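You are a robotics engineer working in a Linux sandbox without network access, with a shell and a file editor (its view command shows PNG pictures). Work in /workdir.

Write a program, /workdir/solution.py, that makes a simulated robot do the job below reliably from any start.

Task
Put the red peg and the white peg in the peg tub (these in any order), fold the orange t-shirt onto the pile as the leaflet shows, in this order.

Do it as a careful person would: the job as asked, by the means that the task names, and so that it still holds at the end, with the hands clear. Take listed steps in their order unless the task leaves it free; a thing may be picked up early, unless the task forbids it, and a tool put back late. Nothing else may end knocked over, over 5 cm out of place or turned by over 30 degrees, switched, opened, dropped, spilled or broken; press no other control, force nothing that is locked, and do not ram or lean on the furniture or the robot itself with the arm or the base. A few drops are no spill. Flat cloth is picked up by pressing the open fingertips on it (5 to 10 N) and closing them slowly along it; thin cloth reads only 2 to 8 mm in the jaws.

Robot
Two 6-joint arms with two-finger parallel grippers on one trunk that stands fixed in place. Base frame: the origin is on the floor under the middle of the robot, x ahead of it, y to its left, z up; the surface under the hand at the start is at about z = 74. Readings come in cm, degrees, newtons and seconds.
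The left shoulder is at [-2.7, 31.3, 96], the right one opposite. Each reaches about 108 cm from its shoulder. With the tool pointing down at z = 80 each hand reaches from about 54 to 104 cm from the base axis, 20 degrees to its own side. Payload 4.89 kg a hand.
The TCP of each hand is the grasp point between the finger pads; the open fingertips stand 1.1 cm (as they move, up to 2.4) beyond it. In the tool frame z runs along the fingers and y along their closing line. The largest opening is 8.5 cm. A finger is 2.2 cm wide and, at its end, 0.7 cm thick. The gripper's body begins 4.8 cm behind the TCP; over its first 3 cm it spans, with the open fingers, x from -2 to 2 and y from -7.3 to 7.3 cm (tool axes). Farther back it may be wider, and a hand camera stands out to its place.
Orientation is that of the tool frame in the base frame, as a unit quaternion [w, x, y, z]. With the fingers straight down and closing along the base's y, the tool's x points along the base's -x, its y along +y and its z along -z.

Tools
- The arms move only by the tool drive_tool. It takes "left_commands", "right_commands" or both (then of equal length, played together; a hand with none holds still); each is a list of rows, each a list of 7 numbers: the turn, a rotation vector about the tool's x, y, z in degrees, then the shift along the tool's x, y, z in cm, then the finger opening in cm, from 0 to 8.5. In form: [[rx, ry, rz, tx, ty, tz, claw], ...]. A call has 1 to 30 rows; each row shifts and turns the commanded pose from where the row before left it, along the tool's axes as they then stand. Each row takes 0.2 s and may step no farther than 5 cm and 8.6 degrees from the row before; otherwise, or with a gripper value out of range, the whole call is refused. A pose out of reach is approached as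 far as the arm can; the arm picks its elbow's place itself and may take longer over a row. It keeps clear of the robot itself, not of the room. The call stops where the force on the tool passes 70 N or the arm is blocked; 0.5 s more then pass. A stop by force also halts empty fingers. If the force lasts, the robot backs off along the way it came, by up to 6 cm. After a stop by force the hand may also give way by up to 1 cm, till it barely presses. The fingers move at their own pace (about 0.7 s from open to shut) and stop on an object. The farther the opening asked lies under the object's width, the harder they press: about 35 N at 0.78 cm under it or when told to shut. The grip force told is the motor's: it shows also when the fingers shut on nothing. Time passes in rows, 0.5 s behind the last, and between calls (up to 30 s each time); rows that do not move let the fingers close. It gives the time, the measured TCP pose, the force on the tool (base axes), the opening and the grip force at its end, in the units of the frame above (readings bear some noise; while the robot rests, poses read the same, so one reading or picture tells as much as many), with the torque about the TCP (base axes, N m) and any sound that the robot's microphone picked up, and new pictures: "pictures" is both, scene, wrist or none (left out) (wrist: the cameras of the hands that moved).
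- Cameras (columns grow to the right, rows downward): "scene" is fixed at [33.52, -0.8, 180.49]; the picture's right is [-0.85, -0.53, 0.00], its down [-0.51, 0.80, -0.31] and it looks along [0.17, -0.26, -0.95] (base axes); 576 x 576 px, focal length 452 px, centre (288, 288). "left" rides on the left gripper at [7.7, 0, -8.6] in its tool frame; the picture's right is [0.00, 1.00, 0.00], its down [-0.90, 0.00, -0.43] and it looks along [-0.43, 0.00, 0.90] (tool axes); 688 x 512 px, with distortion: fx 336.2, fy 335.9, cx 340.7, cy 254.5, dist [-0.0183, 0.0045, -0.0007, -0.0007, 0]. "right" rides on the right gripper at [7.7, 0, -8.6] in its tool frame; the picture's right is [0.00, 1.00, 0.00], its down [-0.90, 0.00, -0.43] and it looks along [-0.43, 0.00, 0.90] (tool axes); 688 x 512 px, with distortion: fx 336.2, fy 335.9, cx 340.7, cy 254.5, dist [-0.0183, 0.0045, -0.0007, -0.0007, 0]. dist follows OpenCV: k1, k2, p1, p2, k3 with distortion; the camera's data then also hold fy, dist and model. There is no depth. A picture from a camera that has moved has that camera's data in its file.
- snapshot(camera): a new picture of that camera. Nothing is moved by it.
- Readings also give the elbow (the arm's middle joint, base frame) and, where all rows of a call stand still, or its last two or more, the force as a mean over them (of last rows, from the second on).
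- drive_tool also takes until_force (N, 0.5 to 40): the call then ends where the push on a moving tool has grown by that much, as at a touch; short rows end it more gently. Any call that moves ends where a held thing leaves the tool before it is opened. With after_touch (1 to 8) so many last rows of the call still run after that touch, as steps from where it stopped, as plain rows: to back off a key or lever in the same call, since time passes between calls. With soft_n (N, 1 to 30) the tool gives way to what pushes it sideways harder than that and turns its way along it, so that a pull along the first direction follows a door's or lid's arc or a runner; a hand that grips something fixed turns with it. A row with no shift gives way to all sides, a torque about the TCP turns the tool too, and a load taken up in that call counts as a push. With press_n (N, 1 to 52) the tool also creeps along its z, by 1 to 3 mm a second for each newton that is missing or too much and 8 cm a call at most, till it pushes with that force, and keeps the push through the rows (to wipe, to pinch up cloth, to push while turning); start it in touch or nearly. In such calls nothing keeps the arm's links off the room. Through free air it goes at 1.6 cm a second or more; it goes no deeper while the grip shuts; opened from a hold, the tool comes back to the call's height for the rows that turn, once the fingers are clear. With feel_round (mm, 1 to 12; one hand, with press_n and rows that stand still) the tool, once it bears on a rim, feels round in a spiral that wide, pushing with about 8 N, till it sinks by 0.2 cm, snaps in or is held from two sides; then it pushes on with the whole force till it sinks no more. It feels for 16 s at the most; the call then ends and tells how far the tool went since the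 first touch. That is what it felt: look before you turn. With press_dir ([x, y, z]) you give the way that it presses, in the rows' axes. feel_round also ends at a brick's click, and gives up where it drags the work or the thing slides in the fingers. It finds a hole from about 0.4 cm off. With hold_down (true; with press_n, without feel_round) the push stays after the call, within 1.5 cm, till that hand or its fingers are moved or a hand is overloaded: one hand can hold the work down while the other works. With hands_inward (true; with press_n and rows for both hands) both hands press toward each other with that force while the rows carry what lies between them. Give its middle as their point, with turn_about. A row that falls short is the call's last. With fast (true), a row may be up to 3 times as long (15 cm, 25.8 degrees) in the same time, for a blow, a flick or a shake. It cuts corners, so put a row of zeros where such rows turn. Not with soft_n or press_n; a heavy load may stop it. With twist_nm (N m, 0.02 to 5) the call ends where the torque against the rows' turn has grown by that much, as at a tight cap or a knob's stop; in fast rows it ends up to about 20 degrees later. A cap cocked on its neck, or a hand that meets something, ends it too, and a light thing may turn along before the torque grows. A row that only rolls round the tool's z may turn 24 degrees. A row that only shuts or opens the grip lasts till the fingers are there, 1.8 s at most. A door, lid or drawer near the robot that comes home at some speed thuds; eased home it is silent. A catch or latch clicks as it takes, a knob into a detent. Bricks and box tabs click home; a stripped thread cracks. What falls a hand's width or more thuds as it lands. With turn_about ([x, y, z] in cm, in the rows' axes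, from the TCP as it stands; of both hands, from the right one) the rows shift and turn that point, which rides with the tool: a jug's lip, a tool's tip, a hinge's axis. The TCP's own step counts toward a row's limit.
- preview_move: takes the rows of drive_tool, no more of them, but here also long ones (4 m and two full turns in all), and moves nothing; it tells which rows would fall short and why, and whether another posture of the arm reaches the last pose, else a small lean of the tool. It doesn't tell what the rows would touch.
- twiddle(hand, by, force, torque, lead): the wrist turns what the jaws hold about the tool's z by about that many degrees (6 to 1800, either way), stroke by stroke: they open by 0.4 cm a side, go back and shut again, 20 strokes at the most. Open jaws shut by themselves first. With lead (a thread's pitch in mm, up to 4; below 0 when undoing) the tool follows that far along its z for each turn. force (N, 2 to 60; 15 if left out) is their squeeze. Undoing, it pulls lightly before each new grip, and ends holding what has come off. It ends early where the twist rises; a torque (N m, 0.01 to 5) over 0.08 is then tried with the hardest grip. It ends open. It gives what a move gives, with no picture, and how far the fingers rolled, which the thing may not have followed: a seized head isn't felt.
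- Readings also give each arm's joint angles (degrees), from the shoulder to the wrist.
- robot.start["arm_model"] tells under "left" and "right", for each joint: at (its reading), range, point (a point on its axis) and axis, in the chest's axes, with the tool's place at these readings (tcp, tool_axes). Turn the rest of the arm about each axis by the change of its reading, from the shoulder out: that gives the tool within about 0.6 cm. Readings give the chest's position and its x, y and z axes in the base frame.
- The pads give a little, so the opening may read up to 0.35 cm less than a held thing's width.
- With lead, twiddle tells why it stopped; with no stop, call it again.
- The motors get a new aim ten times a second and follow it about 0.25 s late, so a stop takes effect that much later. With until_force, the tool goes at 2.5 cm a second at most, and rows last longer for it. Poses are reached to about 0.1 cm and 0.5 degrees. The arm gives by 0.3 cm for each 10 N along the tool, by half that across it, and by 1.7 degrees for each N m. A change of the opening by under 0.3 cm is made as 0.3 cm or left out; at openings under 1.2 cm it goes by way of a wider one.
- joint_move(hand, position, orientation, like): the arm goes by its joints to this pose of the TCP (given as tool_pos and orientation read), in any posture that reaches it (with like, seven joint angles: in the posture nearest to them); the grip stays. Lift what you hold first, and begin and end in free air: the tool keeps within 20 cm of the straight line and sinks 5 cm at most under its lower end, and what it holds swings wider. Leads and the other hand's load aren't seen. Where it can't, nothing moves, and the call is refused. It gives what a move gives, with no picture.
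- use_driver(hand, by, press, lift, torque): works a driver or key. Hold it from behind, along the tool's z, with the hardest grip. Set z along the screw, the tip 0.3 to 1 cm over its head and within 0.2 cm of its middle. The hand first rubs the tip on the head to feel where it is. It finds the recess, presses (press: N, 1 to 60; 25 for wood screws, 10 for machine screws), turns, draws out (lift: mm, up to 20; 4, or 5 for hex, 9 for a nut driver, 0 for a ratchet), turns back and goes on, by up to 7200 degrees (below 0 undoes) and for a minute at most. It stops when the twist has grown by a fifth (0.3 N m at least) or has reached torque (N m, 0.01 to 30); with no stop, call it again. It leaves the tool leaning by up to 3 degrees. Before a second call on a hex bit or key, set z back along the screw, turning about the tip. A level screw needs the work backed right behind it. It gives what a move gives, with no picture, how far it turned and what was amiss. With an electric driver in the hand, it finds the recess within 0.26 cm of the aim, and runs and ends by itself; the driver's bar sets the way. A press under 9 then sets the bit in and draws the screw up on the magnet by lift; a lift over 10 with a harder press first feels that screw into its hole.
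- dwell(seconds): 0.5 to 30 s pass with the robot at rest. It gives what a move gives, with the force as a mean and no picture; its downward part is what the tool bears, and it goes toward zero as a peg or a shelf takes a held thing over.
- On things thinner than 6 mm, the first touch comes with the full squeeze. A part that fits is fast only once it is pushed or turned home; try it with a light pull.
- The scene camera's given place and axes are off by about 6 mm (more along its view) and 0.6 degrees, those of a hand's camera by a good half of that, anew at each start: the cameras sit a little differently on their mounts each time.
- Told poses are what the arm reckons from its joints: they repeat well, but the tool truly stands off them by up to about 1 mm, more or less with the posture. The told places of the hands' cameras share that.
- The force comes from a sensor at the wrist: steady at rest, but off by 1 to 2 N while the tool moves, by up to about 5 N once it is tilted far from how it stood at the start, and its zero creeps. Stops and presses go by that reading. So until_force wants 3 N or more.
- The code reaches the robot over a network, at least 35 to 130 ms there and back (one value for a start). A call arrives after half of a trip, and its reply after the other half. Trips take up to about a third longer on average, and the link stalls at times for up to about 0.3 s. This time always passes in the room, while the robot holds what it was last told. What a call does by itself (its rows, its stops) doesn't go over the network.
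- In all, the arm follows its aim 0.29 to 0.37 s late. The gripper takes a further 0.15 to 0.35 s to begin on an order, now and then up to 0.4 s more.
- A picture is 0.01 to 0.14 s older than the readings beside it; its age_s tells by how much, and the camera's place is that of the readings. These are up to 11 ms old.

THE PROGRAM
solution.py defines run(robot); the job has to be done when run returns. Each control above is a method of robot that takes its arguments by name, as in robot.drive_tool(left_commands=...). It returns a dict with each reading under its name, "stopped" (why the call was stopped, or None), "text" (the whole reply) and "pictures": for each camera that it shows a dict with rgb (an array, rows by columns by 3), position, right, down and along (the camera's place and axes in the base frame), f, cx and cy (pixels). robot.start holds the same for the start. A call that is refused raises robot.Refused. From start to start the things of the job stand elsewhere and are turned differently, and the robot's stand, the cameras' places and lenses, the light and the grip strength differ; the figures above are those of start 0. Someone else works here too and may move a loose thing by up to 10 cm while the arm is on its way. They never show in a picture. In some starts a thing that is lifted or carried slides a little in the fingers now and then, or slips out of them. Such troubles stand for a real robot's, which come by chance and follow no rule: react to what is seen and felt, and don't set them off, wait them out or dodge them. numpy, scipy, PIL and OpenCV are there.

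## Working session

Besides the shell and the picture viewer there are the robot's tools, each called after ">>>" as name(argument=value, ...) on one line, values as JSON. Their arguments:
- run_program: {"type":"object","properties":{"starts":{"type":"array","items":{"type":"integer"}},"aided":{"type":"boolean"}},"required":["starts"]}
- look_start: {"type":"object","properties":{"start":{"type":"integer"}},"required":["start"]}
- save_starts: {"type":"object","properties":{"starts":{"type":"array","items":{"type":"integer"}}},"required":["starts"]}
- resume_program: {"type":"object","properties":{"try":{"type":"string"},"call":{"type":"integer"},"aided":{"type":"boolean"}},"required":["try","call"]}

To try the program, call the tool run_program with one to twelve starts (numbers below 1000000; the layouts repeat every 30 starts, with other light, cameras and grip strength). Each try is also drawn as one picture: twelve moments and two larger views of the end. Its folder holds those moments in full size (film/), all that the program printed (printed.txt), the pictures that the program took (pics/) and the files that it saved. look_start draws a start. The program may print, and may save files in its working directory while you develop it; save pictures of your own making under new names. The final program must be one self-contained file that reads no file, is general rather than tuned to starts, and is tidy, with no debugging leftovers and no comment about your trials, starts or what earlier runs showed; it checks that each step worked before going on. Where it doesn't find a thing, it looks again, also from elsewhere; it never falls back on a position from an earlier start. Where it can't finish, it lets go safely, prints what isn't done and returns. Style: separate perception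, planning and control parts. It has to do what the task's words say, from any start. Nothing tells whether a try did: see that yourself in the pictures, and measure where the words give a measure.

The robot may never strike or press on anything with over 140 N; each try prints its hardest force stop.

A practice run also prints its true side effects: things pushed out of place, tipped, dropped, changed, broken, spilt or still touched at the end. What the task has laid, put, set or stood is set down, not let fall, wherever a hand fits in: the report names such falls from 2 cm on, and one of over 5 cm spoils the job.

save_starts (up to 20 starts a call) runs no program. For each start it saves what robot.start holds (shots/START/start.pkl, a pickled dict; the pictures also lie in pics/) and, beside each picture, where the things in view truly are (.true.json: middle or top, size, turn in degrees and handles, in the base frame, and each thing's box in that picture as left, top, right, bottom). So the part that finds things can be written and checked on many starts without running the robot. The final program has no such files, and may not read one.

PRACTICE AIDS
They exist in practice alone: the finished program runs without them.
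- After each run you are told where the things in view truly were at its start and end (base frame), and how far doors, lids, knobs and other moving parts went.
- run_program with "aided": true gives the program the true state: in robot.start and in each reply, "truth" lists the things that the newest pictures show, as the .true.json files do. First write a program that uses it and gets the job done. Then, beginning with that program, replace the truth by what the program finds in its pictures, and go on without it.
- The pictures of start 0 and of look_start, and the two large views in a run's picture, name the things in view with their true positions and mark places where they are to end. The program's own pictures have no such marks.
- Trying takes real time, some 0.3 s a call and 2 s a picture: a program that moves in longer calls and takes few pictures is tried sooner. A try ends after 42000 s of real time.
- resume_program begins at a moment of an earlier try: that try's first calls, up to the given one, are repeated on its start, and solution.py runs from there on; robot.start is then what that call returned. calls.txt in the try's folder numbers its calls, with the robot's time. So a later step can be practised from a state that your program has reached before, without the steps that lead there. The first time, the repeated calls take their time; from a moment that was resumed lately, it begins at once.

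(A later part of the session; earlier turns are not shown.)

```bash
cd /workdir; cat dev/instr.py; cat dev/lib.py; cat dev/mk.sh dev/mockall.sh dev/var.py dev/ed.py
```

```text
# ---- dev only
import time, pickle, traceback
LOG=open('log.txt','w'); T0=time.time()
def print(*a):
    LOG.write(' '.join(str(x) for x in a)+'\n'); LOG.flush()
def r1(x): return np.round(np.array(x,float),1).tolist()
_drive=Hands.drive
def drive(s,rows,**how):
    st=_drive(s,rows,**how); S=s.spots(rows)
    print(f"  t={s.reading['time']:.1f} real={time.time()-T0:.0f} n={len(next(iter(rows.values())))} {how or ''} {'STOP '+str(st) if st else ''}",*[f"{h[0]}:{r1(S[h])} w={s.width(h)} F={s.reading[h+'_wrist_force']}" for h in rows])
    if 'short' in s.reading.get('text',''): print('   TEXT',s.reading['text'][:400])
    return st
Hands.drive=drive
NPIC=[0]; TRUTH={}; TAG=['survey']; V={}
SHORT={'stowing the pegs':'peg','spreading the sleeves':'s1','laying the shirt flat':'s2','folding a side in':'s3','folding the hem up':'s4','turning the shirt over':'s5','tucking a side in':'s3t','squaring the shirt':'s6'}
def picture(s,camera,name=''):
    r=s.robot.snapshot(camera=camera); p=dict(r['pictures'][camera])
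    p.update({axis:s.frame.direction(p[axis]) for axis in ('right','down','along')},position=s.frame.place(p['position']),on_hand=camera in HANDS)
    tr={}
    for o in r.get('truth') or []:
        d={k:(s.frame.place(v) if k in('centre','neck','top') else [s.frame.place(c) for c in v] if k.endswith('corners') else v-s.frame.angle if k=='yaw' else v) for k,v in o.items()}
        n=o['name']
        if 'centre' not in o: n+=' top'
        elif n.startswith('folded'): n='pile' if o['centre'][2]>76 else 'pile0'
        tr[n]=d
    TRUTH.update(tr); NPIC[0]+=1; name=SHORT.get(TAG[0],TAG[0])+name; print('   picture',NPIC[0],name,camera)
    if 'orange t-shirt' in tr and name[0]=='s' and name!='survey': print('   truth',name,{k:(r1(v) if k!='lies_open' else v) for k,v in tr['orange t-shirt'].items() if k not in('name','box')})
    if not MOCK: pickle.dump(dict(p,truth=tr,frame=(s.frame.origin,s.frame.angle),time=r.get('time'),spots=s.spots()),open(f'p{NPIC[0]:03d}_{name}_{camera}.pkl','wb'))
    return p
Hands.picture=picture; MOCK=[]
def hook(cls,name):
    def deco(f):
        old=getattr(cls,name); setattr(cls,name,lambda s,*a,**k:f(old,s,*a,**k))
    return deco
@hook(Hands,'can_follow')
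def _(old,s,legs):
    pm=s.robot.preview_move; said=[]
    class R:
        Refused=s.robot.Refused
        def preview_move(_,**k):
            try: r=pm(**k)
            except R.Refused as e: print('   PREVIEW refused',e); raise
            if 'every row is in reach' not in r['text']: print('   PREVIEW',r['text'][:700])
            return r
    robot,s.robot=s.robot,R()
    try: return old(s,legs)
    finally: s.robot=robot
@hook(Router,'best_plan')
def _(old,s,start,moves):
    t=time.time(); p=old(s,start,moves)
    print('   plan',SHORT.get(TAG[0],TAG[0]),s.gap,*(('cost',round(p.cost,1),'pen',round(p.move.penalty,1),{h[0]:r1([*k.point,k.closing]) for h,k in p.move.holds.items()},'to',r1([*p.move.result.frame.origin,p.move.result.frame.angle])) if p else ('NONE',)),f'{time.time()-t:.1f}s'); LAST[0]=p or LAST[0]; return p
LAST=[None]
@hook(Job,'approach')
def _(old,s,moves):
    p=old(s,moves); LAST[0]=p
    if MOCK: MOCK[0].planned(p,s)
    return p
@hook(Hands,'pinch')
def _(old,s,hands,harder):
    if V.get('pics',1) and not MOCK:
        for h in hands: s.picture(h,'x0')
    ok=old(s,hands,harder)
    if V.get('pics',1) and not MOCK:
        for h in hands: s.picture(h,'x1')
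    return ok
@hook(Hands,'let_go')
def _(old,s,hands,opening,rise):
    if V.get('pics',1) and not MOCK and TAG[0][:4]!='stow':
        for h in hands: s.picture(h,'x2')
    old(s,hands,opening,rise)
    if MOCK: MOCK[0].done(LAST[0],s)
@hook(Hands,'follow')
def _(old,s,tracks,*a,**k):
    if not MOCK and LAST[0] and TAG[0][:4] in ('turn','squa') and tracks is LAST[0].legs.get('lay') and V.get('film',1):
        for c in ('scene',*list(tracks)[:1]): s.picture(c,'hang')
    r=old(s,tracks,*a,**k)
    if not MOCK and LAST[0] and tracks is LAST[0].legs.get('swing'): s.picture('scene','swing')
    return r
_lb=left_behind
def left_behind(*a):
    r=0 if MOCK else _lb(*a); print('   LEFT BEHIND',round(r,1)); return r
_cs=collar_shift
def collar_shift(pics,collar):
    r=None if MOCK else _cs(pics,collar); print('AIM',r1(collar.origin),r1(collar.angle),'shift',r is not None and r1(r)); return r
@hook(Job,'measure')
def _(old,s,*a,**k):
    o=old(s,*a,**k); r,l=extents(o.points,0,np.arange(2,o.length-1,4.))
    print('MEAS',SHORT.get(TAG[0],TAG[0]),r1(o.frame.origin),round(o.frame.angle,1),'len',r1(o.length),'\n     left',r1(l),'\n     right',r1(r)); return o
@hook(Job,'see_packet')
def _(old,s):
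    k,o=old(s); P=s.boxes['pile']; st=np.arange(2,o.length-1,4.); W=s.place.frame
    print('MEAS',SHORT.get(TAG[0],TAG[0]),'up',k.face_up,'floor',k.floor,'at',r1(o.middle.origin),r1(o.frame.angle),'off goal',r1(W.local(o.middle.origin)),r1(wrap(o.frame.angle-W.angle)),'len',r1(o.length),'tips',r1(k.tips),*(['misfit',r1(misfit(o,P)),faults(o,P)] if k.floor else []),'\n     left',r1(o.edge(1,st)),'\n     right',r1(-o.edge(-1,st))); return k,o
@hook(Job,'see_pile')
def _(old,s):
    p=old(s); print('PILE',r1(p.frame.origin),r1(p.frame.angle),r1(2*p.half),'true',*([r1(TRUTH['pile']['centre']),r1(wrap(TRUTH['pile']['yaw']+90,180))] if 'pile' in TRUTH else [])); return p
@hook(Job,'see_pegs')
def _(old,s,cs):
    r=old(s,cs)
    for c,(p,f) in r.items(): T=TRUTH.get(c+' peg'); print('PEG',c,r1(p.origin),r1(p.angle),f,'true',*([r1(T['centre']),r1(T['yaw'])] if T else []))
    return r
@hook(Job,'survey')
def _(old,s):
    old(s); k=min(LAY,key=lambda k:np.linalg.norm(s.hands.frame.outer(s.place.frame.origin)-LAY[k][3])+np.linalg.norm(s.hands.frame.outer(s.pile_place)-LAY[k][4]))
    V.update(VAR.get(k,{})); print('LAYOUT',k,V,'frame',r1(s.hands.frame.angle),'arms',[r1(a.base[:2]) for a in s.arms.values()])
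_run=run
def run(robot):
    try: _run(robot)
    except Exception: print(traceback.format_exc())
    print('END')
@hook(Router,'plan')
def _(old,s,start,move,*a):
    p=old(s,start,move,*a)
    if V.get('verbose'): print('      try',SHORT.get(TAG[0],TAG[0]),round(move.penalty,1),{h[0]:r1([*k.point,k.closing]) for h,k in move.holds.items()},p and round(p.cost,1))
    return p
@hook(Router,'plan')
def _(old,s,start,move,*a):
    p=old(s,start,move,*a)
    if V.get('why')==SHORT.get(TAG[0]) and p is None:
        legs=s.refined(move)
        for hand,hold in move.holds.items():
            keys=[hold.key(hold.hover,.5),hold.key(0,30)]+[k for l in legs.values() for k in l[hand]]
            for q in (90,-90):
                b=s.arms[hand].bearing(hold.point); y=b+wrap(hold.closing+q-b)
                print('        why',round(move.penalty,1),hand,round(y),[len(s.options(hand,k,y+k.turn).spots) for k in keys])
    return p
import sys,pickle,glob,os,numpy as np,cv2
sys.path.insert(0,'/workdir/dev')
src=''.join(open(f).read() for f in sorted(glob.glob('/workdir/src/[1-3]*.py')))
V={}
exec(compile(src,'src','exec'))
def load(f): return pickle.load(open(f,'rb'))
def pk(run,start,pat): return sorted(glob.glob(f'/workdir/runs/{run:03d}_start{start}/p???_{pat}.pkl'))
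def top(f,centre=None,half=30,h=.4,px=8,truth=True):
    "ortho picture, a up, b left"
    p=load(f); T=p.get('truth',{}).get('orange t-shirt')
    if centre is None: centre=(23,25)
    global PIXEL; old=PIXEL; PIXEL=1/px
    v=TopView(dict(p,on_hand=False),centre,half,h); PIXEL=old
    im=np.uint8(np.clip(v.rgb*v.seen[...,None],0,1)*255).copy()
    P=lambda q:(int((centre[1]+half-q[1])*px),int((centre[0]+half-q[0])*px))
    for k in range(-100,150,10):
        x,y=P((k,k)); cv2.line(im,(x,0),(x,5),(255,255,255)); cv2.line(im,(0,y),(5,y),(255,255,255))
        cv2.putText(im,str(k),(6,y+4),0,.3,(255,255,255)); cv2.putText(im,str(k),(x-6,14),0,.3,(255,255,255))
    if T and truth:
        for c,col in zip(T['own_corners']+[T['neck']],[(255,0,255),(0,0,255),(0,160,0),(0,255,255),(255,255,255)]): cv2.circle(im,P(c),2,col,-1)
    return im
def label(im,t):
    im=im.copy(); cv2.putText(im,t,(3,im.shape[0]-5),0,.45,(0,0,0),3); cv2.putText(im,t,(3,im.shape[0]-5),0,.45,(255,255,0),1); return im
def sheet(ims,cols,out='/tmp/s.png',size=None):
    if size: ims=[cv2.resize(i,size,interpolation=cv2.INTER_AREA) for i in ims]
    H,W=max(i.shape[0] for i in ims),max(i.shape[1] for i in ims); rows=-(-len(ims)//cols); S=np.zeros((rows*H,cols*W,3),np.uint8)
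    for k,i in enumerate(ims): S[k//cols*H:k//cols*H+i.shape[0],k%cols*W:k%cols*W+i.shape[1]]=i
    cv2.imwrite(out,S[...,::-1])
def name(f): return f.split('_start')[1].split('/')[0]+' '+os.path.basename(f)[1:-4]
def starts(run): return sorted(int(d.split('start')[1]) for d in glob.glob(f'/workdir/runs/{run:03d}_start*'))
def stage(run,pat,cols=4,S=None,**k): sheet([label(top(f,**k),name(f)) for s in S or starts(run) for f in pk(run,s,pat)],cols)
def raw(files,cols=4,size=(430,320),crop=None):
    ims=[]
    for f in files:
        im=load(f)['rgb']
        if crop: im=im[crop[1]:crop[3],crop[0]:crop[2]]
        ims.append(label(cv2.resize(im,size,interpolation=cv2.INTER_AREA),name(f)))
    sheet(ims,cols)
def story(run,S,pats=('s1_*','s2_*','s3_*','s4_*','spin_*','s5_*'),px=3,cols=None,half=33,centre=(21,15),out='/tmp/s.png'):
    "one row per start: every overview picture in which the shirt has changed"
    rows=[]
    for s in S:
        fs=sorted(f for p in pats for f in pk(run,s,p)); row=[]; last=None
        for f in fs:
            p=load(f); T=p['truth'].get('orange t-shirt')
            if T is None: continue
            key=np.round(np.array(T['own_corners']),0)
            if last is not None and np.abs(key-last).max()<1.5: row.pop()
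            last=key; row.append(label(top(f,centre=centre,half=half,px=px,h=.5 if T['centre'][2]<3 else 5),name(f).replace('_left','').replace('_right','')))
        rows.append(row)
    n=cols or max(map(len,rows)); ims=[]
    for r in rows: ims+=r+[np.zeros_like(rows[0][0])]*(-len(r)%n)
    sheet(ims,n,out)
cd /workdir
python3 -c "
import pickle
L=pickle.load(open('dev/layouts.pkl','rb'))
print('LAY=',{k:(float(v['th']),round(float(v['a0']),1),round(float(v['b0']),1),v['T']['orange t-shirt']['centre'][:2],v['T']['pile']['centre'][:2],v['T']['pile']['yaw']) for k,v in L.items()})" > /tmp/lay.py
cat src/[1-5]*.py dev/instr.py /tmp/lay.py dev/var.py "$@" > ${OUT:-solution.py}
cd /workdir; OUT=/tmp/mocksol.py bash dev/mk.sh
printf '%s\n' "$@" | OMP_NUM_THREADS=1 xargs -P2 -n1 python3 -W ignore dev/mock2.py 2>&1 | cut -c1-260
VAR={12:dict(two=1),17:dict(two=1,early=False),0:dict(two=1),20:dict(two=1,early=False),26:dict(two=1,early=False)}
def sub(f,a,b,n=1):
    s=open(f).read(); assert s.count(a)>=1,(f,a); open(f,'w').write(s.replace(a,b) if n==0 else s.replace(a,b,n))
def between(f,a,b,new):
    s=open(f).read(); i=s.index(a); j=s.index(b,i) if b else len(s); open(f,'w').write(s[:i]+new+s[j:])
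G,P,R,M,C,J=['/workdir/src/'+x for x in ('10_geometry.py','20_perception.py','30_routes.py','35_moves.py','40_control.py','50_job.py')]
I='/workdir/dev/instr.py'
```

```bash
cd /workdir; ls runs | tail -40; cat runs/015_start222/log.txt | cut -c1-220 | head -150
```

```text
012_start137
012_start140
012_start145
012_start149
013_start150
013_start151
013_start152
013_start157
013_start159
013_start163
013_start164
013_start167
013_start168
013_start170
013_start175
013_start179
014_start180
014_start181
014_start182
014_start184
014_start186
014_start187
014_start190
014_start193
014_start194
014_start197
014_start205
014_start209
015_start210
015_start211
015_start212
015_start214
015_start217
015_start220
015_start222
015_start227
015_start230
015_start235
015_start236
015_start239
  t=4.0 real=14 n=15   l:[45.8, 75.4, 38.1, 40.1, 0.1, -0.1] w=8.53 F=[0.1, -0.2, -0.1] r:[45.8, -75.4, 38.0, -40.1, 0.2, 0.3] w=8.53 F=[-0.3, 0.7, -0.6]
   picture 1 survey scene
  t=8.8 real=30 n=18   l:[4.1, 7.7, 56.3, -36.6, -0.3, 0.2] w=8.53 F=[0.2, 0.3, -0.1] r:[-6.5, -73.4, 38.0, -40.6, -0.3, -0.4] w=8.53 F=[-0.1, 0.2, -0.1]
   picture 2 survey left
  t=14.4 real=48 n=18   l:[-4.9, 77.3, 37.8, 39.9, 0.4, -0.4] w=8.53 F=[0.3, -0.3, 0.1] r:[21.1, -7.6, 32.2, 26.5, -9.1, -4.6] w=8.53 F=[-0.1, 0.2, 0.2]
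   picture 3 survey right
PILE [14.3, -11.6] 4.6 [23.1, 19.0] true [14.3, -11.4, 3.1] 5.0
LAYOUT 12 {'two': 1} frame 0.0 arms [[-44.8, 43.9], [-44.8, -40.1]]
  t=17.2 real=58 n=5   l:[-5.0, 77.5, 38.0, 39.9, -0.2, 0.2] w=8.53 F=[0.3, 0.1, -0.1] r:[21.2, -16.8, 49.1, 19.3, 15.4, 5.5] w=8.53 F=[-0.9, 0.1, -0.3]
   picture 4 peg right
  t=19.9 real=68 n=9   l:[-4.9, 77.4, 38.0, 40.4, -0.2, 0.2] w=8.53 F=[0.5, 0.2, 0.0] r:[38.0, -10.1, 22.6, 19.8, 14.7, 5.2] w=8.53 F=[-1.3, 0.4, 0.6]
   picture 5 peg right
  t=21.6 real=76 n=4   l:[-4.9, 77.3, 38.0, 39.9, -0.1, -0.3] w=8.53 F=[-0.1, 0.5, -0.2] r:[19.1, -9.3, 24.4, 26.0, -8.5, -4.1] w=8.53 F=[0.2, 0.4, -0.9]
   picture 6 peg right
PEG white [17.9, -12.8] 266.0 4.2 true [17.9, -12.2, 5.0] -94.0
PEG red [11.3, -10.2] 288.0 4.2 true [11.2, -9.6, 5.0] -74.0
   plan peg 2.5 cost 1.7 pen 0.0 {'r': [17.9, -12.8, 356.0]} to [41.9, -9.7, 0.0] 0.1s
  t=25.9 real=91 n=9   l:[-5.0, 77.2, 38.0, 39.9, 0.5, 0.0] w=8.53 F=[-0.1, 0.2, 0.2] r:[17.9, -12.8, 11.5, 85.9, 0.7, 11.8] w=4.21 F=[-0.9, 0.3, 0.0]
  t=29.5 real=101 n=2 {'until_force': 5}  r:[17.9, -12.8, 4.4, 85.8, 0.6, 12.2] w=4.21 F=[-1.3, 0.2, 0.3]
   picture 7 peg right
  t=31.5 real=111 n=3   r:[17.9, -12.7, 4.4, 85.8, 0.6, 12.2] w=1.76 F=[-1.4, 0.2, 0.2]
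  t=33.6 real=122 n=7   r:[41.9, -9.6, 7.6, 69.9, 4.3, 11.4] w=1.76 F=[-0.7, 0.0, -0.4]
   picture 8 peg right
  t=37.2 real=141 n=2 {'until_force': 5}  r:[41.9, -9.7, 1.2, 69.5, 4.4, 10.8] w=1.76 F=[-1.1, 0.8, 0.0]
  t=38.7 real=147 n=2   r:[41.8, -9.8, 1.2, 69.5, 3.8, 10.9] w=2.65 F=[-1.1, 0.3, -0.5]
  t=39.8 real=151 n=2   r:[41.8, -9.8, 10.2, 69.4, 4.0, 10.8] w=2.65 F=[-0.7, 0.2, -0.6]
  t=42.2 real=158 n=8   l:[-4.9, 77.3, 38.0, 39.9, -0.2, 0.2] w=8.53 F=[-0.2, 0.1, 0.4] r:[37.9, -10.2, 22.7, 20.0, 15.1, 5.7] w=8.53 F=[-1.1, 0.6, -0.6]
   picture 9 peg right
  t=44.0 real=165 n=4   l:[-4.9, 77.4, 38.0, 40.4, -0.2, 0.2] w=8.53 F=[0.3, 0.1, 0.3] r:[19.3, -9.2, 24.5, 25.9, -8.5, -4.4] w=8.53 F=[0.4, 0.8, 0.1]
   picture 10 peg right
PEG red [11.3, -10.2] 288.0 4.2 true [11.2, -9.6, 5.0] -74.0
   plan peg 2.5 cost 0.7 pen 0.0 {'r': [11.3, -10.2, 378.0]} to [39.1, -8.7, 0.0] 0.1s
  t=47.9 real=181 n=11   l:[-4.9, 77.2, 38.0, 40.0, 0.2, -0.3] w=8.53 F=[0.1, 0.5, 0.1] r:[11.1, -10.2, 11.4, 108.1, -1.6, 3.8] w=4.21 F=[-0.5, 0.2, 0.2]
  t=51.5 real=192 n=2 {'until_force': 5}  r:[11.3, -10.2, 4.5, 108.0, -1.2, 3.8] w=4.21 F=[-0.6, 0.5, 0.2]
   picture 11 peg right
  t=53.5 real=203 n=3   r:[11.3, -10.1, 4.5, 108.0, -1.2, 3.8] w=1.76 F=[-0.9, 0.3, 0.6]
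  t=55.7 real=214 n=7   r:[39.1, -8.6, 7.3, 70.1, 1.3, 3.9] w=1.76 F=[-0.9, 0.5, -0.4]
   picture 12 peg right
  t=59.2 real=232 n=2 {'until_force': 5}  r:[39.1, -8.8, 1.3, 70.1, 1.4, 3.4] w=1.76 F=[-0.7, 0.6, -0.1]
  t=60.7 real=238 n=2   r:[39.1, -8.8, 1.3, 70.1, 1.4, 3.4] w=2.65 F=[-0.7, 0.6, -0.2]
  t=61.8 real=242 n=2   r:[39.1, -8.8, 10.3, 70.1, 1.4, 3.4] w=2.65 F=[-0.6, 0.4, -0.7]
  t=64.4 real=251 n=8   l:[-4.9, 77.3, 38.0, 40.0, -0.1, 0.1] w=8.53 F=[0.6, 0.2, 0.5] r:[37.9, -10.1, 22.7, 20.0, 15.1, 5.9] w=8.53 F=[-1.1, 0.7, 0.0]
   picture 13 peg right
  t=66.5 real=260 n=6   l:[-4.9, 77.3, 38.0, 40.0, -0.1, 0.1] w=8.53 F=[0.5, 0.4, 0.5] r:[19.1, -9.2, 32.1, 25.8, -9.0, -4.3] w=8.53 F=[-0.6, 0.9, -0.2]
   picture 14 peg right
PILE [14.2, -11.6] 4.5 [23.0, 19.0] true [14.3, -11.4, 3.1] 5.0
  t=71.4 real=279 n=15   l:[18.6, 29.8, 38.8, -12.6, -9.8, 2.1] w=8.53 F=[0.2, 0.6, 0.6] r:[-4.7, -73.5, 38.3, -40.0, -0.0, -0.4] w=8.53 F=[-0.7, 0.1, -0.4]
   picture 15 s1 left
   truth s1 {'centre': [13.2, 29.9, 3.2], 'corners': [[23.6, 25.5, 0.4], [7.7, 41.4, 0.8], [3.0, 33.8, 0.2], [20.9, 20.5, 0.3]], 'top_z': 85.1, 'own_corners': [[21.0, 30.9, 0.1], [13.9, 29.6, 0.1], [7.6, 39.5, 0.1], [19.
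  t=77.7 real=302 n=21   l:[-4.9, 77.4, 37.8, 39.7, 0.5, -0.1] w=8.53 F=[0.4, 0.2, 0.4] r:[4.9, 20.3, 40.2, 50.7, 10.0, 12.6] w=8.53 F=[-1.0, 0.4, -0.2]
   picture 16 s1 right
   truth s1 {'centre': [13.2, 29.9, 3.2], 'corners': [[23.6, 25.5, 0.4], [7.7, 41.4, 0.8], [3.0, 33.8, 0.2], [20.9, 20.5, 0.3]], 'top_z': 85.1, 'own_corners': [[21.0, 30.9, 0.1], [13.9, 29.6, 0.1], [7.6, 39.5, 0.1], [19.
   plan s1 2.5 cost 3.3 pen 0 {'l': [7.7, 38.1, 212.9], 'r': [19.2, 22.7, 212.9]} to [18.0, 23.6, 0.0] 1.1s
  t=82.9 real=322 n=12   l:[7.8, 38.2, 13.9, -56.9, -0.0, 0.2] w=4.0 F=[0.2, 0.5, 0.0] r:[19.0, 22.7, 14.0, 122.8, -8.6, 13.1] w=4.0 F=[-1.0, 0.0, -0.3]
  t=84.6 real=354 n=5   l:[7.7, 38.2, 1.0, -56.9, -0.0, 0.2] w=4.0 F=[0.6, 0.3, 0.7] r:[19.1, 22.7, 0.9, 122.9, -8.7, 13.6] w=4.0 F=[-0.8, 0.4, 0.5]
   picture 17 s1x0 left
   truth s1x0 {'centre': [13.2, 30.0, 3.1], 'corners': [[23.4, 26.0, 0.2], [7.7, 41.4, 0.5], [3.0, 33.8, 0.2], [20.9, 20.5, 0.3]], 'top_z': 85.1, 'own_corners': [[21.0, 30.9, 0.1], [13.9, 29.6, 0.1], [7.7, 39.4, 0.1], [1
   picture 18 s1x0 right
   truth s1x0 {'centre': [13.1, 30.0, 3.1], 'corners': [[23.4, 26.0, 0.2], [7.7, 41.4, 0.5], [3.0, 33.8, 0.2], [20.9, 20.5, 0.3]], 'top_z': 85.1, 'own_corners': [[21.0, 30.9, 0.1], [13.9, 29.6, 0.1], [7.7, 39.4, 0.1], [1
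  t=94.7 real=897 n=13 {'press_n': 7.0}  l:[7.7, 38.1, 0.2, -56.9, -0.2, -0.1] w=0.65 F=[-0.7, 0.4, 5.5] r:[19.0, 23.1, 0.1, 122.9, -8.6, 14.0] w=0.73 F=[-1.5, 1.2, 6.9]
   picture 19 s1x1 left
   truth s1x1 {'centre': [13.2, 30.2, 3.0], 'corners': [[22.9, 29.8, 1.0], [13.4, 40.3, 0.2], [3.0, 34.2, 0.2], [13.1, 21.3, 0.7]], 'top_z': 84.9, 'own_corners': [[21.1, 30.7, 0.1], [13.8, 29.7, 0.1], [7.5, 38.7, 0.3], [
   picture 20 s1x1 right
   truth s1x1 {'centre': [13.2, 30.2, 3.0], 'corners': [[22.9, 29.8, 1.0], [13.4, 40.3, 0.2], [3.0, 34.2, 0.2], [13.1, 21.3, 0.7]], 'top_z': 84.9, 'own_corners': [[21.1, 30.7, 0.1], [13.8, 29.7, 0.1], [7.5, 38.7, 0.3], [
  t=98.0 real=1061 n=12   l:[10.0, 40.6, 37.7, -90.2, -0.0, -0.2] w=0.65 F=[0.7, 0.0, 0.0] r:[10.1, 6.7, 37.7, 90.3, -0.1, -0.6] w=0.68 F=[-1.0, 0.2, -1.2]
  t=100.7 real=1170 n=2 {'until_force': 3.5} STOP stopped in row 2 (left hand): the force on the tool changed by as much as was asked; the commanded pose now lies on the row's line, as far along as the tool got l:[10.0, 
  t=104.4 real=1309 n=15   l:[24.0, 44.0, 1.5, -90.0, -0.1, -0.2] w=0.65 F=[0.8, 0.3, 0.5] r:[24.0, 3.0, 1.5, 89.8, 0.0, 0.2] w=0.32 F=[-0.4, 0.4, 0.4]
   picture 21 s1x2 left
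   truth s1x2 {'centre': [19.5, 24.2, 1.1], 'corners': [[27.3, 3.1, 0.3], [24.4, 46.4, 2.1], [6.9, 42.7, 0.5], [1.8, 12.1, 1.1]], 'top_z': 78.3, 'own_corners': [[2.2, 13.1, 0.7], [6.9, 42.7, 0.5], [24.0, 44.6, 1.6], [23.
   picture 22 s1x2 right
   truth s1x2 {'centre': [19.5, 24.2, 1.1], 'corners': [[27.3, 3.1, 0.3], [24.4, 46.4, 2.1], [6.9, 42.7, 0.5], [1.8, 12.1, 1.1]], 'top_z': 78.3, 'own_corners': [[2.2, 13.1, 0.7], [6.9, 42.7, 0.5], [24.0, 44.6, 1.6], [23.
  t=106.1 real=1365 n=2   l:[23.9, 44.0, 1.5, -90.0, 0.0, -0.2] w=3.65 F=[0.8, 0.3, 0.2] r:[24.0, 3.0, 1.5, 89.8, 0.0, 0.2] w=3.59 F=[-0.4, 0.3, -0.1]
  t=107.2 real=1401 n=2   l:[23.9, 44.0, 8.5, -90.0, 0.0, -0.2] w=3.65 F=[0.6, 0.1, -0.1] r:[24.0, 3.1, 8.5, 89.8, 0.0, 0.2] w=3.65 F=[-0.6, -0.4, -0.3]
  t=112.5 real=1429 n=21   l:[13.5, 25.0, 57.2, -18.1, 0.1, 0.1] w=8.53 F=[0.2, 0.4, 0.1] r:[-4.8, -73.6, 38.2, -39.6, 0.2, -0.2] w=3.59 F=[0.0, 0.7, -0.1]
   picture 23 s1 left
   truth s1 {'centre': [19.6, 24.2, 1.1], 'corners': [[25.0, 46.6, 1.0], [6.9, 42.7, 0.5], [1.8, 12.1, 1.1], [24.4, 0.2, 1.2]], 'top_z': 78.2, 'own_corners': [[2.2, 13.1, 0.7], [6.9, 42.7, 0.5], [24.8, 45.1, 0.8], [24.0,
  t=114.2 real=1438 n=4   l:[13.4, 25.1, 57.4, -17.7, 0.1, -0.0] w=8.53 F=[0.2, -0.1, 0.3] r:[-4.9, -73.5, 38.0, -40.1, 0.3, 0.1] w=3.59 F=[0.0, -0.3, 0.0]
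   picture 24 s2 left
   truth s2 {'centre': [19.6, 24.2, 1.1], 'corners': [[25.0, 46.6, 1.0], [6.9, 42.7, 0.5], [1.8, 12.1, 1.1], [24.4, 0.2, 1.2]], 'top_z': 78.2, 'own_corners': [[2.2, 13.1, 0.7], [6.9, 42.7, 0.5], [24.8, 45.1, 0.8], [24.0,
   plan s2 2.5 cost 22.0 pen 0 {'l': [7.2, 40.0, 171.0], 'r': [3.0, 13.0, 171.0]} to [24.6, 23.6, 0.0] 2.4s
  t=122.3 real=1471 n=24   l:[6.9, 40.0, 6.7, 80.9, -0.2, -0.1] w=2.19 F=[0.5, 0.2, 0.2] r:[2.8, 12.9, 6.4, 81.0, -0.2, -0.1] w=2.19 F=[-0.6, 0.6, 1.0]
  t=123.4 real=1501 n=2   l:[7.3, 39.9, 0.8, 80.9, -0.2, -0.1] w=2.19 F=[0.5, 0.3, 0.3] r:[2.9, 12.9, 0.7, 80.9, -0.2, -0.1] w=2.24 F=[-0.8, 0.2, 0.7]
   picture 25 s2x0 left
   truth s2x0 {'centre': [19.6, 24.2, 1.1], 'corners': [[27.4, 3.2, 0.3], [25.0, 46.6, 1.0], [6.9, 42.7, 0.2], [2.1, 12.1, 0.5]], 'top_z': 78.2, 'own_corners': [[2.4, 13.2, 0.4], [6.9, 42.7, 0.2], [24.8, 45.1, 0.8], [24.
   picture 26 s2x0 right
   truth s2x0 {'centre': [19.6, 24.2, 1.1], 'corners': [[27.4, 3.2, 0.3], [25.0, 46.6, 1.0], [6.9, 42.7, 0.2], [2.1, 12.1, 0.5]], 'top_z': 78.2, 'own_corners': [[2.4, 13.2, 0.4], [6.9, 42.7, 0.2], [24.8, 45.1, 0.8], [24.
  t=131.9 real=1973 n=10 {'press_n': 7.0}  l:[7.3, 39.9, 0.2, 80.9, -0.0, -0.2] w=0.24 F=[1.8, -0.1, 7.2] r:[3.0, 13.0, 0.3, 80.9, 0.2, -0.1] w=0.59 F=[0.3, -0.1, 6.7]
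   picture 27 s2x1 left
   truth s2x1 {'centre': [19.5, 24.3, 1.0], 'corners': [[25.2, 46.7, 0.9], [6.1, 41.6, 0.2], [2.2, 11.9, 0.1], [24.4, 0.2, 1.3]], 'top_z': 77.9, 'own_corners': [[2.7, 13.0, 0.2], [6.9, 41.6, 1.1], [25.0, 45.2, 0.8], [24.
   picture 28 s2x1 right
   truth s2x1 {'centre': [19.5, 24.3, 1.0], 'corners': [[25.2, 46.7, 0.9], [6.1, 41.6, 0.2], [2.2, 11.9, 0.1], [24.4, 0.2, 1.3]], 'top_z': 77.9, 'own_corners': [[2.7, 13.0, 0.2], [6.9, 41.6, 1.1], [25.0, 45.2, 0.8], [24.
  t=135.3 real=2184 n=13   l:[12.0, 37.4, 43.7, 90.2, -0.3, 0.3] w=0.24 F=[0.3, 0.1, -0.2] r:[12.3, 9.4, 43.6, 90.0, 7.8, 7.3] w=0.27 F=[-0.8, 0.1, -0.9]
  t=138.1 real=2261 n=10   l:[-1.0, 37.6, 45.9, 89.9, 11.2, -1.8] w=0.24 F=[0.4, -0.8, -0.7] r:[-1.0, 9.6, 45.9, 89.8, 21.8, 24.9] w=0.27 F=[-1.5, -0.3, -1.3]
  t=140.9 real=2344 n=6 {'fast': True}  l:[21.9, 37.6, 10.1, 89.8, 10.9, -1.0] w=0.24 F=[0.4, -0.2, -0.3] r:[22.1, 9.5, 10.1, 90.1, 26.7, 19.7] w=0.27 F=[-1.0, 0.1, -0.3]
   picture 29 s2swing scene
   truth s2swing {'centre': [33.0, 24.2, 1.8], 'corners': [[44.5, 5.9, 0.8], [45.8, 41.9, 1.0], [20.1, 38.7, 10.3], [21.8, 8.3, 10.7]], 'top_z': 85.4, 'own_corners': [[22.2, 9.8, 10.3], [21.2, 39.0, 10.8], [39.7, 43.8, 0
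  t=142.9 real=2411 n=6   l:[5.6, 37.5, 1.2, 90.4, 11.1, -1.3] w=0.24 F=[0.2, 0.2, 0.0] r:[5.6, 9.6, 1.2, 90.0, 7.7, 7.5] w=0.27 F=[-0.1, 0.3, 0.0]
   picture 30 s2x2 left
   truth s2x2 {'centre': [26.5, 24.1, 0.6], 'corners': [[40.0, 5.3, 0.9], [41.1, 42.1, 1.2], [5.1, 39.7, 1.5], [5.6, 8.2, 1.1]], 'top_z': 77.3, 'own_corners': [[5.6, 9.8, 1.1], [4.8, 38.9, 1.9], [35.0, 44.6, 0.1], [35.0,
   picture 31 s2x2 right
   truth s2x2 {'centre': [26.5, 24.1, 0.6], 'corners': [[40.0, 5.3, 0.9], [41.1, 42.1, 1.2], [5.1, 39.7, 1.5], [5.6, 8.2, 1.1]], 'top_z': 77.3, 'own_corners': [[5.6, 9.8, 1.1], [4.8, 38.9, 1.9], [35.0, 44.6, 0.1], [35.0,
  t=144.9 real=2451 n=2   l:[5.6, 37.5, 1.2, 90.4, 11.1, -1.3] w=3.65 F=[0.3, 0.0, 0.1] r:[5.6, 9.6, 1.2, 90.0, 7.6, 7.5] w=3.56 F=[-0.2, 0.0, 0.2]
  t=146.0 real=2457 n=2   l:[5.6, 37.5, 8.2, 90.4, 11.1, -1.3] w=3.65 F=[0.5, -0.3, -0.4] r:[5.5, 9.5, 8.2, 90.0, 7.6, 7.6] w=3.56 F=[-0.9, 0.0, -1.0]
  t=151.8 real=2474 n=24   l:[10.6, 27.7, 61.8, -16.5, 7.2, -2.2] w=8.53 F=[0.5, -0.1, -0.5] r:[-4.9, -73.6, 37.9, -40.2, 0.4, 0.1] w=3.56 F=[-0.6, 0.3, -0.7]
   picture 32 s2 left
   truth s2 {'centre': [26.5, 24.1, 0.5], 'corners': [[40.0, 5.3, 0.9], [41.1, 42.1, 1.1], [5.2, 39.8, 0.8], [5.0, 8.6, 1.1]], 'top_z': 77.3, 'own_corners': [[5.5, 10.2, 0.7], [4.7, 39.0, 1.1], [35.0, 44.6, 0.1], [35.0, 
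   plan s2 2.5 cost 11.0 pen 0 {'l': [34.8, 44.0, 90.1], 'r': [6.7, 38.8, 90.1]} to [25.6, 23.7, 0.1] 0.8s
  t=153.9 real=2483 n=2   l:[10.5, 27.6, 61.8, -16.5, 8.1, -2.2] w=8.53 F=[-0.1, 0.0, -0.1] r:[-4.9, -73.6, 38.0, -39.6, -0.3, -0.1] w=3.56 F=[-1.2, 0.1, -0.3]
   picture 33 s3 left
   truth s3 {'centre': [26.5, 24.1, 0.5], 'corners': [[40.0, 5.3, 0.9], [41.1, 42.1, 1.1], [5.2, 39.8, 0.8], [5.0, 8.6, 1.1]], 'top_z': 77.3, 'own_corners': [[5.5, 10.2, 0.7], [4.7, 39.0, 1.1], [35.0, 44.6, 0.1], [35.0, 
MEAS s3 [4.4, 23.8] -0.8 len 42.5 
     left [15.8, 15.9, 16.0, 16.0, 15.9, 15.9, 17.6, 21.6, 20.7, 15.1] 
     right [-16.0, -15.9, -15.9, -15.8, -15.5, -15.5, -17.4, -20.8, -19.5, -14.9]
   plan s3 2.5 cost 4.6 pen 0 {'l': [36.0, 3.1, 269.2], 'r': [7.0, 8.6, 269.2]} to [25.6, 23.5, -0.8] 0.6s
  t=160.6 real=2504 n=26   l:[36.0, 3.1, 6.7, -0.7, 7.9, 4.9] w=3.43 F=[0.5, 0.0, -0.4] r:[7.2, 8.7, 6.9, -0.9, 0.0, 4.9] w=3.56 F=[-0.6, -0.1, 0.4]
  t=161.8 real=2518 n=2   l:[36.0, 3.2, 0.7, -0.7, 7.9, 4.9] w=3.43 F=[0.8, 0.3, 0.2] r:[6.9, 8.5, 0.7, -0.9, 0.0, 4.9] w=3.56 F=[-0.7, 0.4, -0.2]
   picture 34 s3x0 left
   truth s3x0 {'centre': [26.5, 24.1, 0.5], 'corners': [[39.8, 5.2, 0.2], [41.1, 42.1, 1.1], [5.2, 39.8, 0.8], [5.0, 8.7, 1.1]], 'top_z': 77.0, 'own_corners': [[5.5, 10.2, 0.7], [4.7, 39.0, 1.1], [35.0, 44.6, 0.1], [34.7
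   picture 35 s3x0 right
   truth s3x0 {'centre': [26.5, 24.1, 0.5], 'corners': [[39.8, 5.2, 0.2], [41.1, 42.1, 1.1], [5.2, 39.8, 0.8], [5.0, 8.6, 1.1]], 'top_z': 77.0, 'own_corners': [[5.5, 10.2, 0.7], [4.7, 39.0, 1.1], [35.0, 44.6, 0.1], [34.7
  t=171.3 real=2878 n=12 {'press_n': 7.0}  l:[36.2, 3.3, 0.2, -0.7, 8.3, 4.9] w=0.32 F=[1.5, 0.7, 8.3] r:[7.0, 8.7, 0.2, -0.9, 0.4, 5.5] w=0.24 F=[0.4, 1.3, 6.0]
   picture 36 s3x1 left
   truth s3x1 {'centre': [26.3, 23.2, 0.5], 'corners': [[39.8, 4.4, 0.1], [40.5, 41.7, 1.1], [4.7, 38.5, 0.9], [4.8, 8.7, 1.3]], 'top_z': 76.9, 'own_corners': [[5.6, 9.1, 0.2], [4.2, 37.6, 1.1], [34.5, 44.4, 0.1], [34.3,
   picture 37 s3x1 right
   truth s3x1 {'centre': [26.3, 23.2, 0.5], 'corners': [[39.8, 4.5, 0.1], [40.5, 41.7, 1.1], [4.7, 38.5, 0.9], [4.8, 8.7, 1.3]], 'top_z': 76.9, 'own_corners': [[5.6, 9.1, 0.2], [4.2, 37.6, 1.1], [34.5, 44.4, 0.1], [34.3,
  t=173.9 real=2984 n=9   l:[36.2, 23.5, 1.5, -0.9, 2.6, -10.6] w=0.27 F=[-0.4, -0.1, -0.5] r:[6.4, 18.7, 1.3, -0.6, 3.4, -10.6] w=0.24 F=[0.6, -0.1, 0.7]
  t=175.7 real=3036 n=2   l:[36.2, 23.5, 1.5, -0.9, 2.6, -10.6] w=2.48 F=[-0.1, 0.0, -0.3] r:[6.5, 18.7, 1.2, -0.6, 3.4, -10.6] w=2.51 F=[-0.3, 0.2, 0.5]
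  t=177.0 real=3072 n=3   l:[36.4, 26.5, 2.0, -0.6, 3.5, -10.5] w=2.48 F=[-0.3, 0.0, -0.2] r:[6.5, 21.7, 1.6, -0.7, 3.8, -10.5] w=2.51 F=[-0.1, 0.4, -0.3]
   picture 38 s3x2 left
   truth s3x2 {'centre': [26.1, 25.8, 0.7], 'corners': [[43.5, 13.2, 0.8], [40.5, 41.7, 1.1], [4.7, 38.6, 0.8], [3.6, 14.4, 0.3]], 'top_z': 77.4, 'own_corners': [[4.3, 18.7, 0.9], [4.3, 37.7, 1.1], [34.5, 44.4, 0.1], [35
   picture 39 s3x2 right
   truth s3x2 {'centre': [26.1, 25.8, 0.7], 'corners': [[43.5, 13.2, 0.8], [40.5, 41.7, 1.1], [4.7, 38.6, 0.8], [3.6, 14.4, 0.3]], 'top_z': 77.4, 'own_corners': [[4.3, 18.7, 0.9], [4.3, 37.7, 1.1], [34.5, 44.4, 0.1], [35
  t=178.6 real=3101 n=2   l:[36.4, 26.5, 2.0, -0.6, 3.5, -10.5] w=3.59 F=[-0.4, -0.2, -0.2] r:[6.5, 21.7, 1.6, -0.7, 3.8, -10.5] w=3.65 F=[0.2, 0.4, -0.1]
  t=179.8 real=3108 n=2   l:[36.3, 26.5, 9.0, -0.6, 3.5, -10.5] w=3.59 F=[-0.3, 0.0, -0.6] r:[6.6, 21.8, 8.6, -0.7, 4.0, -10.5] w=3.65 F=[0.1, 0.5, -0.4]
  t=185.9 real=3127 n=26   l:[12.2, 27.3, 59.3, -16.2, 7.8, -2.4] w=8.48 F=[0.8, -0.5, -0.4] r:[-5.1, -73.6, 38.0, -40.1, -0.4, 0.4] w=3.65 F=[-0.7, 0.3, -0.5]
   picture 40 s3 left
   truth s3 {'centre': [26.1, 25.8, 0.7], 'corners': [[43.5, 13.2, 0.8], [40.5, 41.7, 1.1], [4.7, 38.6, 0.8], [3.6, 14.4, 0.3]], 'top_z': 77.4, 'own_corners': [[4.3, 18.7, 0.9], [4.3, 37.7, 1.1], [34.5, 44.4, 0.1], [35.0
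MEAS s3 [3.6, 22.5] 0.4 len 42.9 
     left [15.8, 16.0, 16.1, 15.9, 15.9, 15.8, 17.4, 22.0, 21.0, 16.7] 
     right [-9.2, -9.0, -9.7, -9.5, -9.3, -9.0, -8.8, -9.0, -9.5, -9.7]
  t=187.2 real=3134 n=2   l:[12.3, 27.4, 59.4, -16.2, 7.8, -2.2] w=8.48 F=[0.4, 0.1, -0.5] r:[-4.9, -73.6, 38.1, -40.0, 0.1, -0.3] w=3.65 F=[-0.9, 0.6, 0.5]
   picture 41 s3t left
   truth s3t {'centre': [26.1, 25.8, 0.7], 'corners': [[43.5, 13.2, 0.8], [40.5, 41.7, 1.1], [4.7, 38.6, 0.8], [3.6, 14.4, 0.3]], 'top_z': 77.4, 'own_corners': [[4.3, 18.7, 0.9], [4.3, 37.7, 1.1], [34.5, 44.4, 0.1], [35.
MEAS s3t [3.6, 22.5] 0.4 len 42.9 
     left [15.8, 15.9, 16.1, 15.9, 15.9, 16.0, 17.4, 22.0, 21.0, 16.7] 
     right [-9.2, -9.1, -9.7, -9.5, -9.3, -9.0, -8.8, -9.0, -9.4, -9.7]
  t=188.5 real=3140 n=2   l:[12.3, 27.3, 59.3, -16.0, 7.6, -2.0] w=8.48 F=[0.4, -0.1, -0.3] r:[-4.9, -73.5, 37.9, -40.0, 0.2, 0.2] w=3.65 F=[-0.5, 0.5, 0.2]
   picture 42 s3 left
   truth s3 {'centre': [26.1, 25.8, 0.7], 'corners': [[43.5, 13.2, 0.8], [40.5, 41.7, 1.1], [4.7, 38.6, 0.8], [3.6, 14.4, 0.3]], 'top_z': 77.4, 'own_corners': [[4.3, 18.7, 0.9], [4.3, 37.7, 1.1], [34.5, 44.4, 0.1], [35.0
MEAS s3 [3.4, 22.2] 1.5 len 43.2 
```

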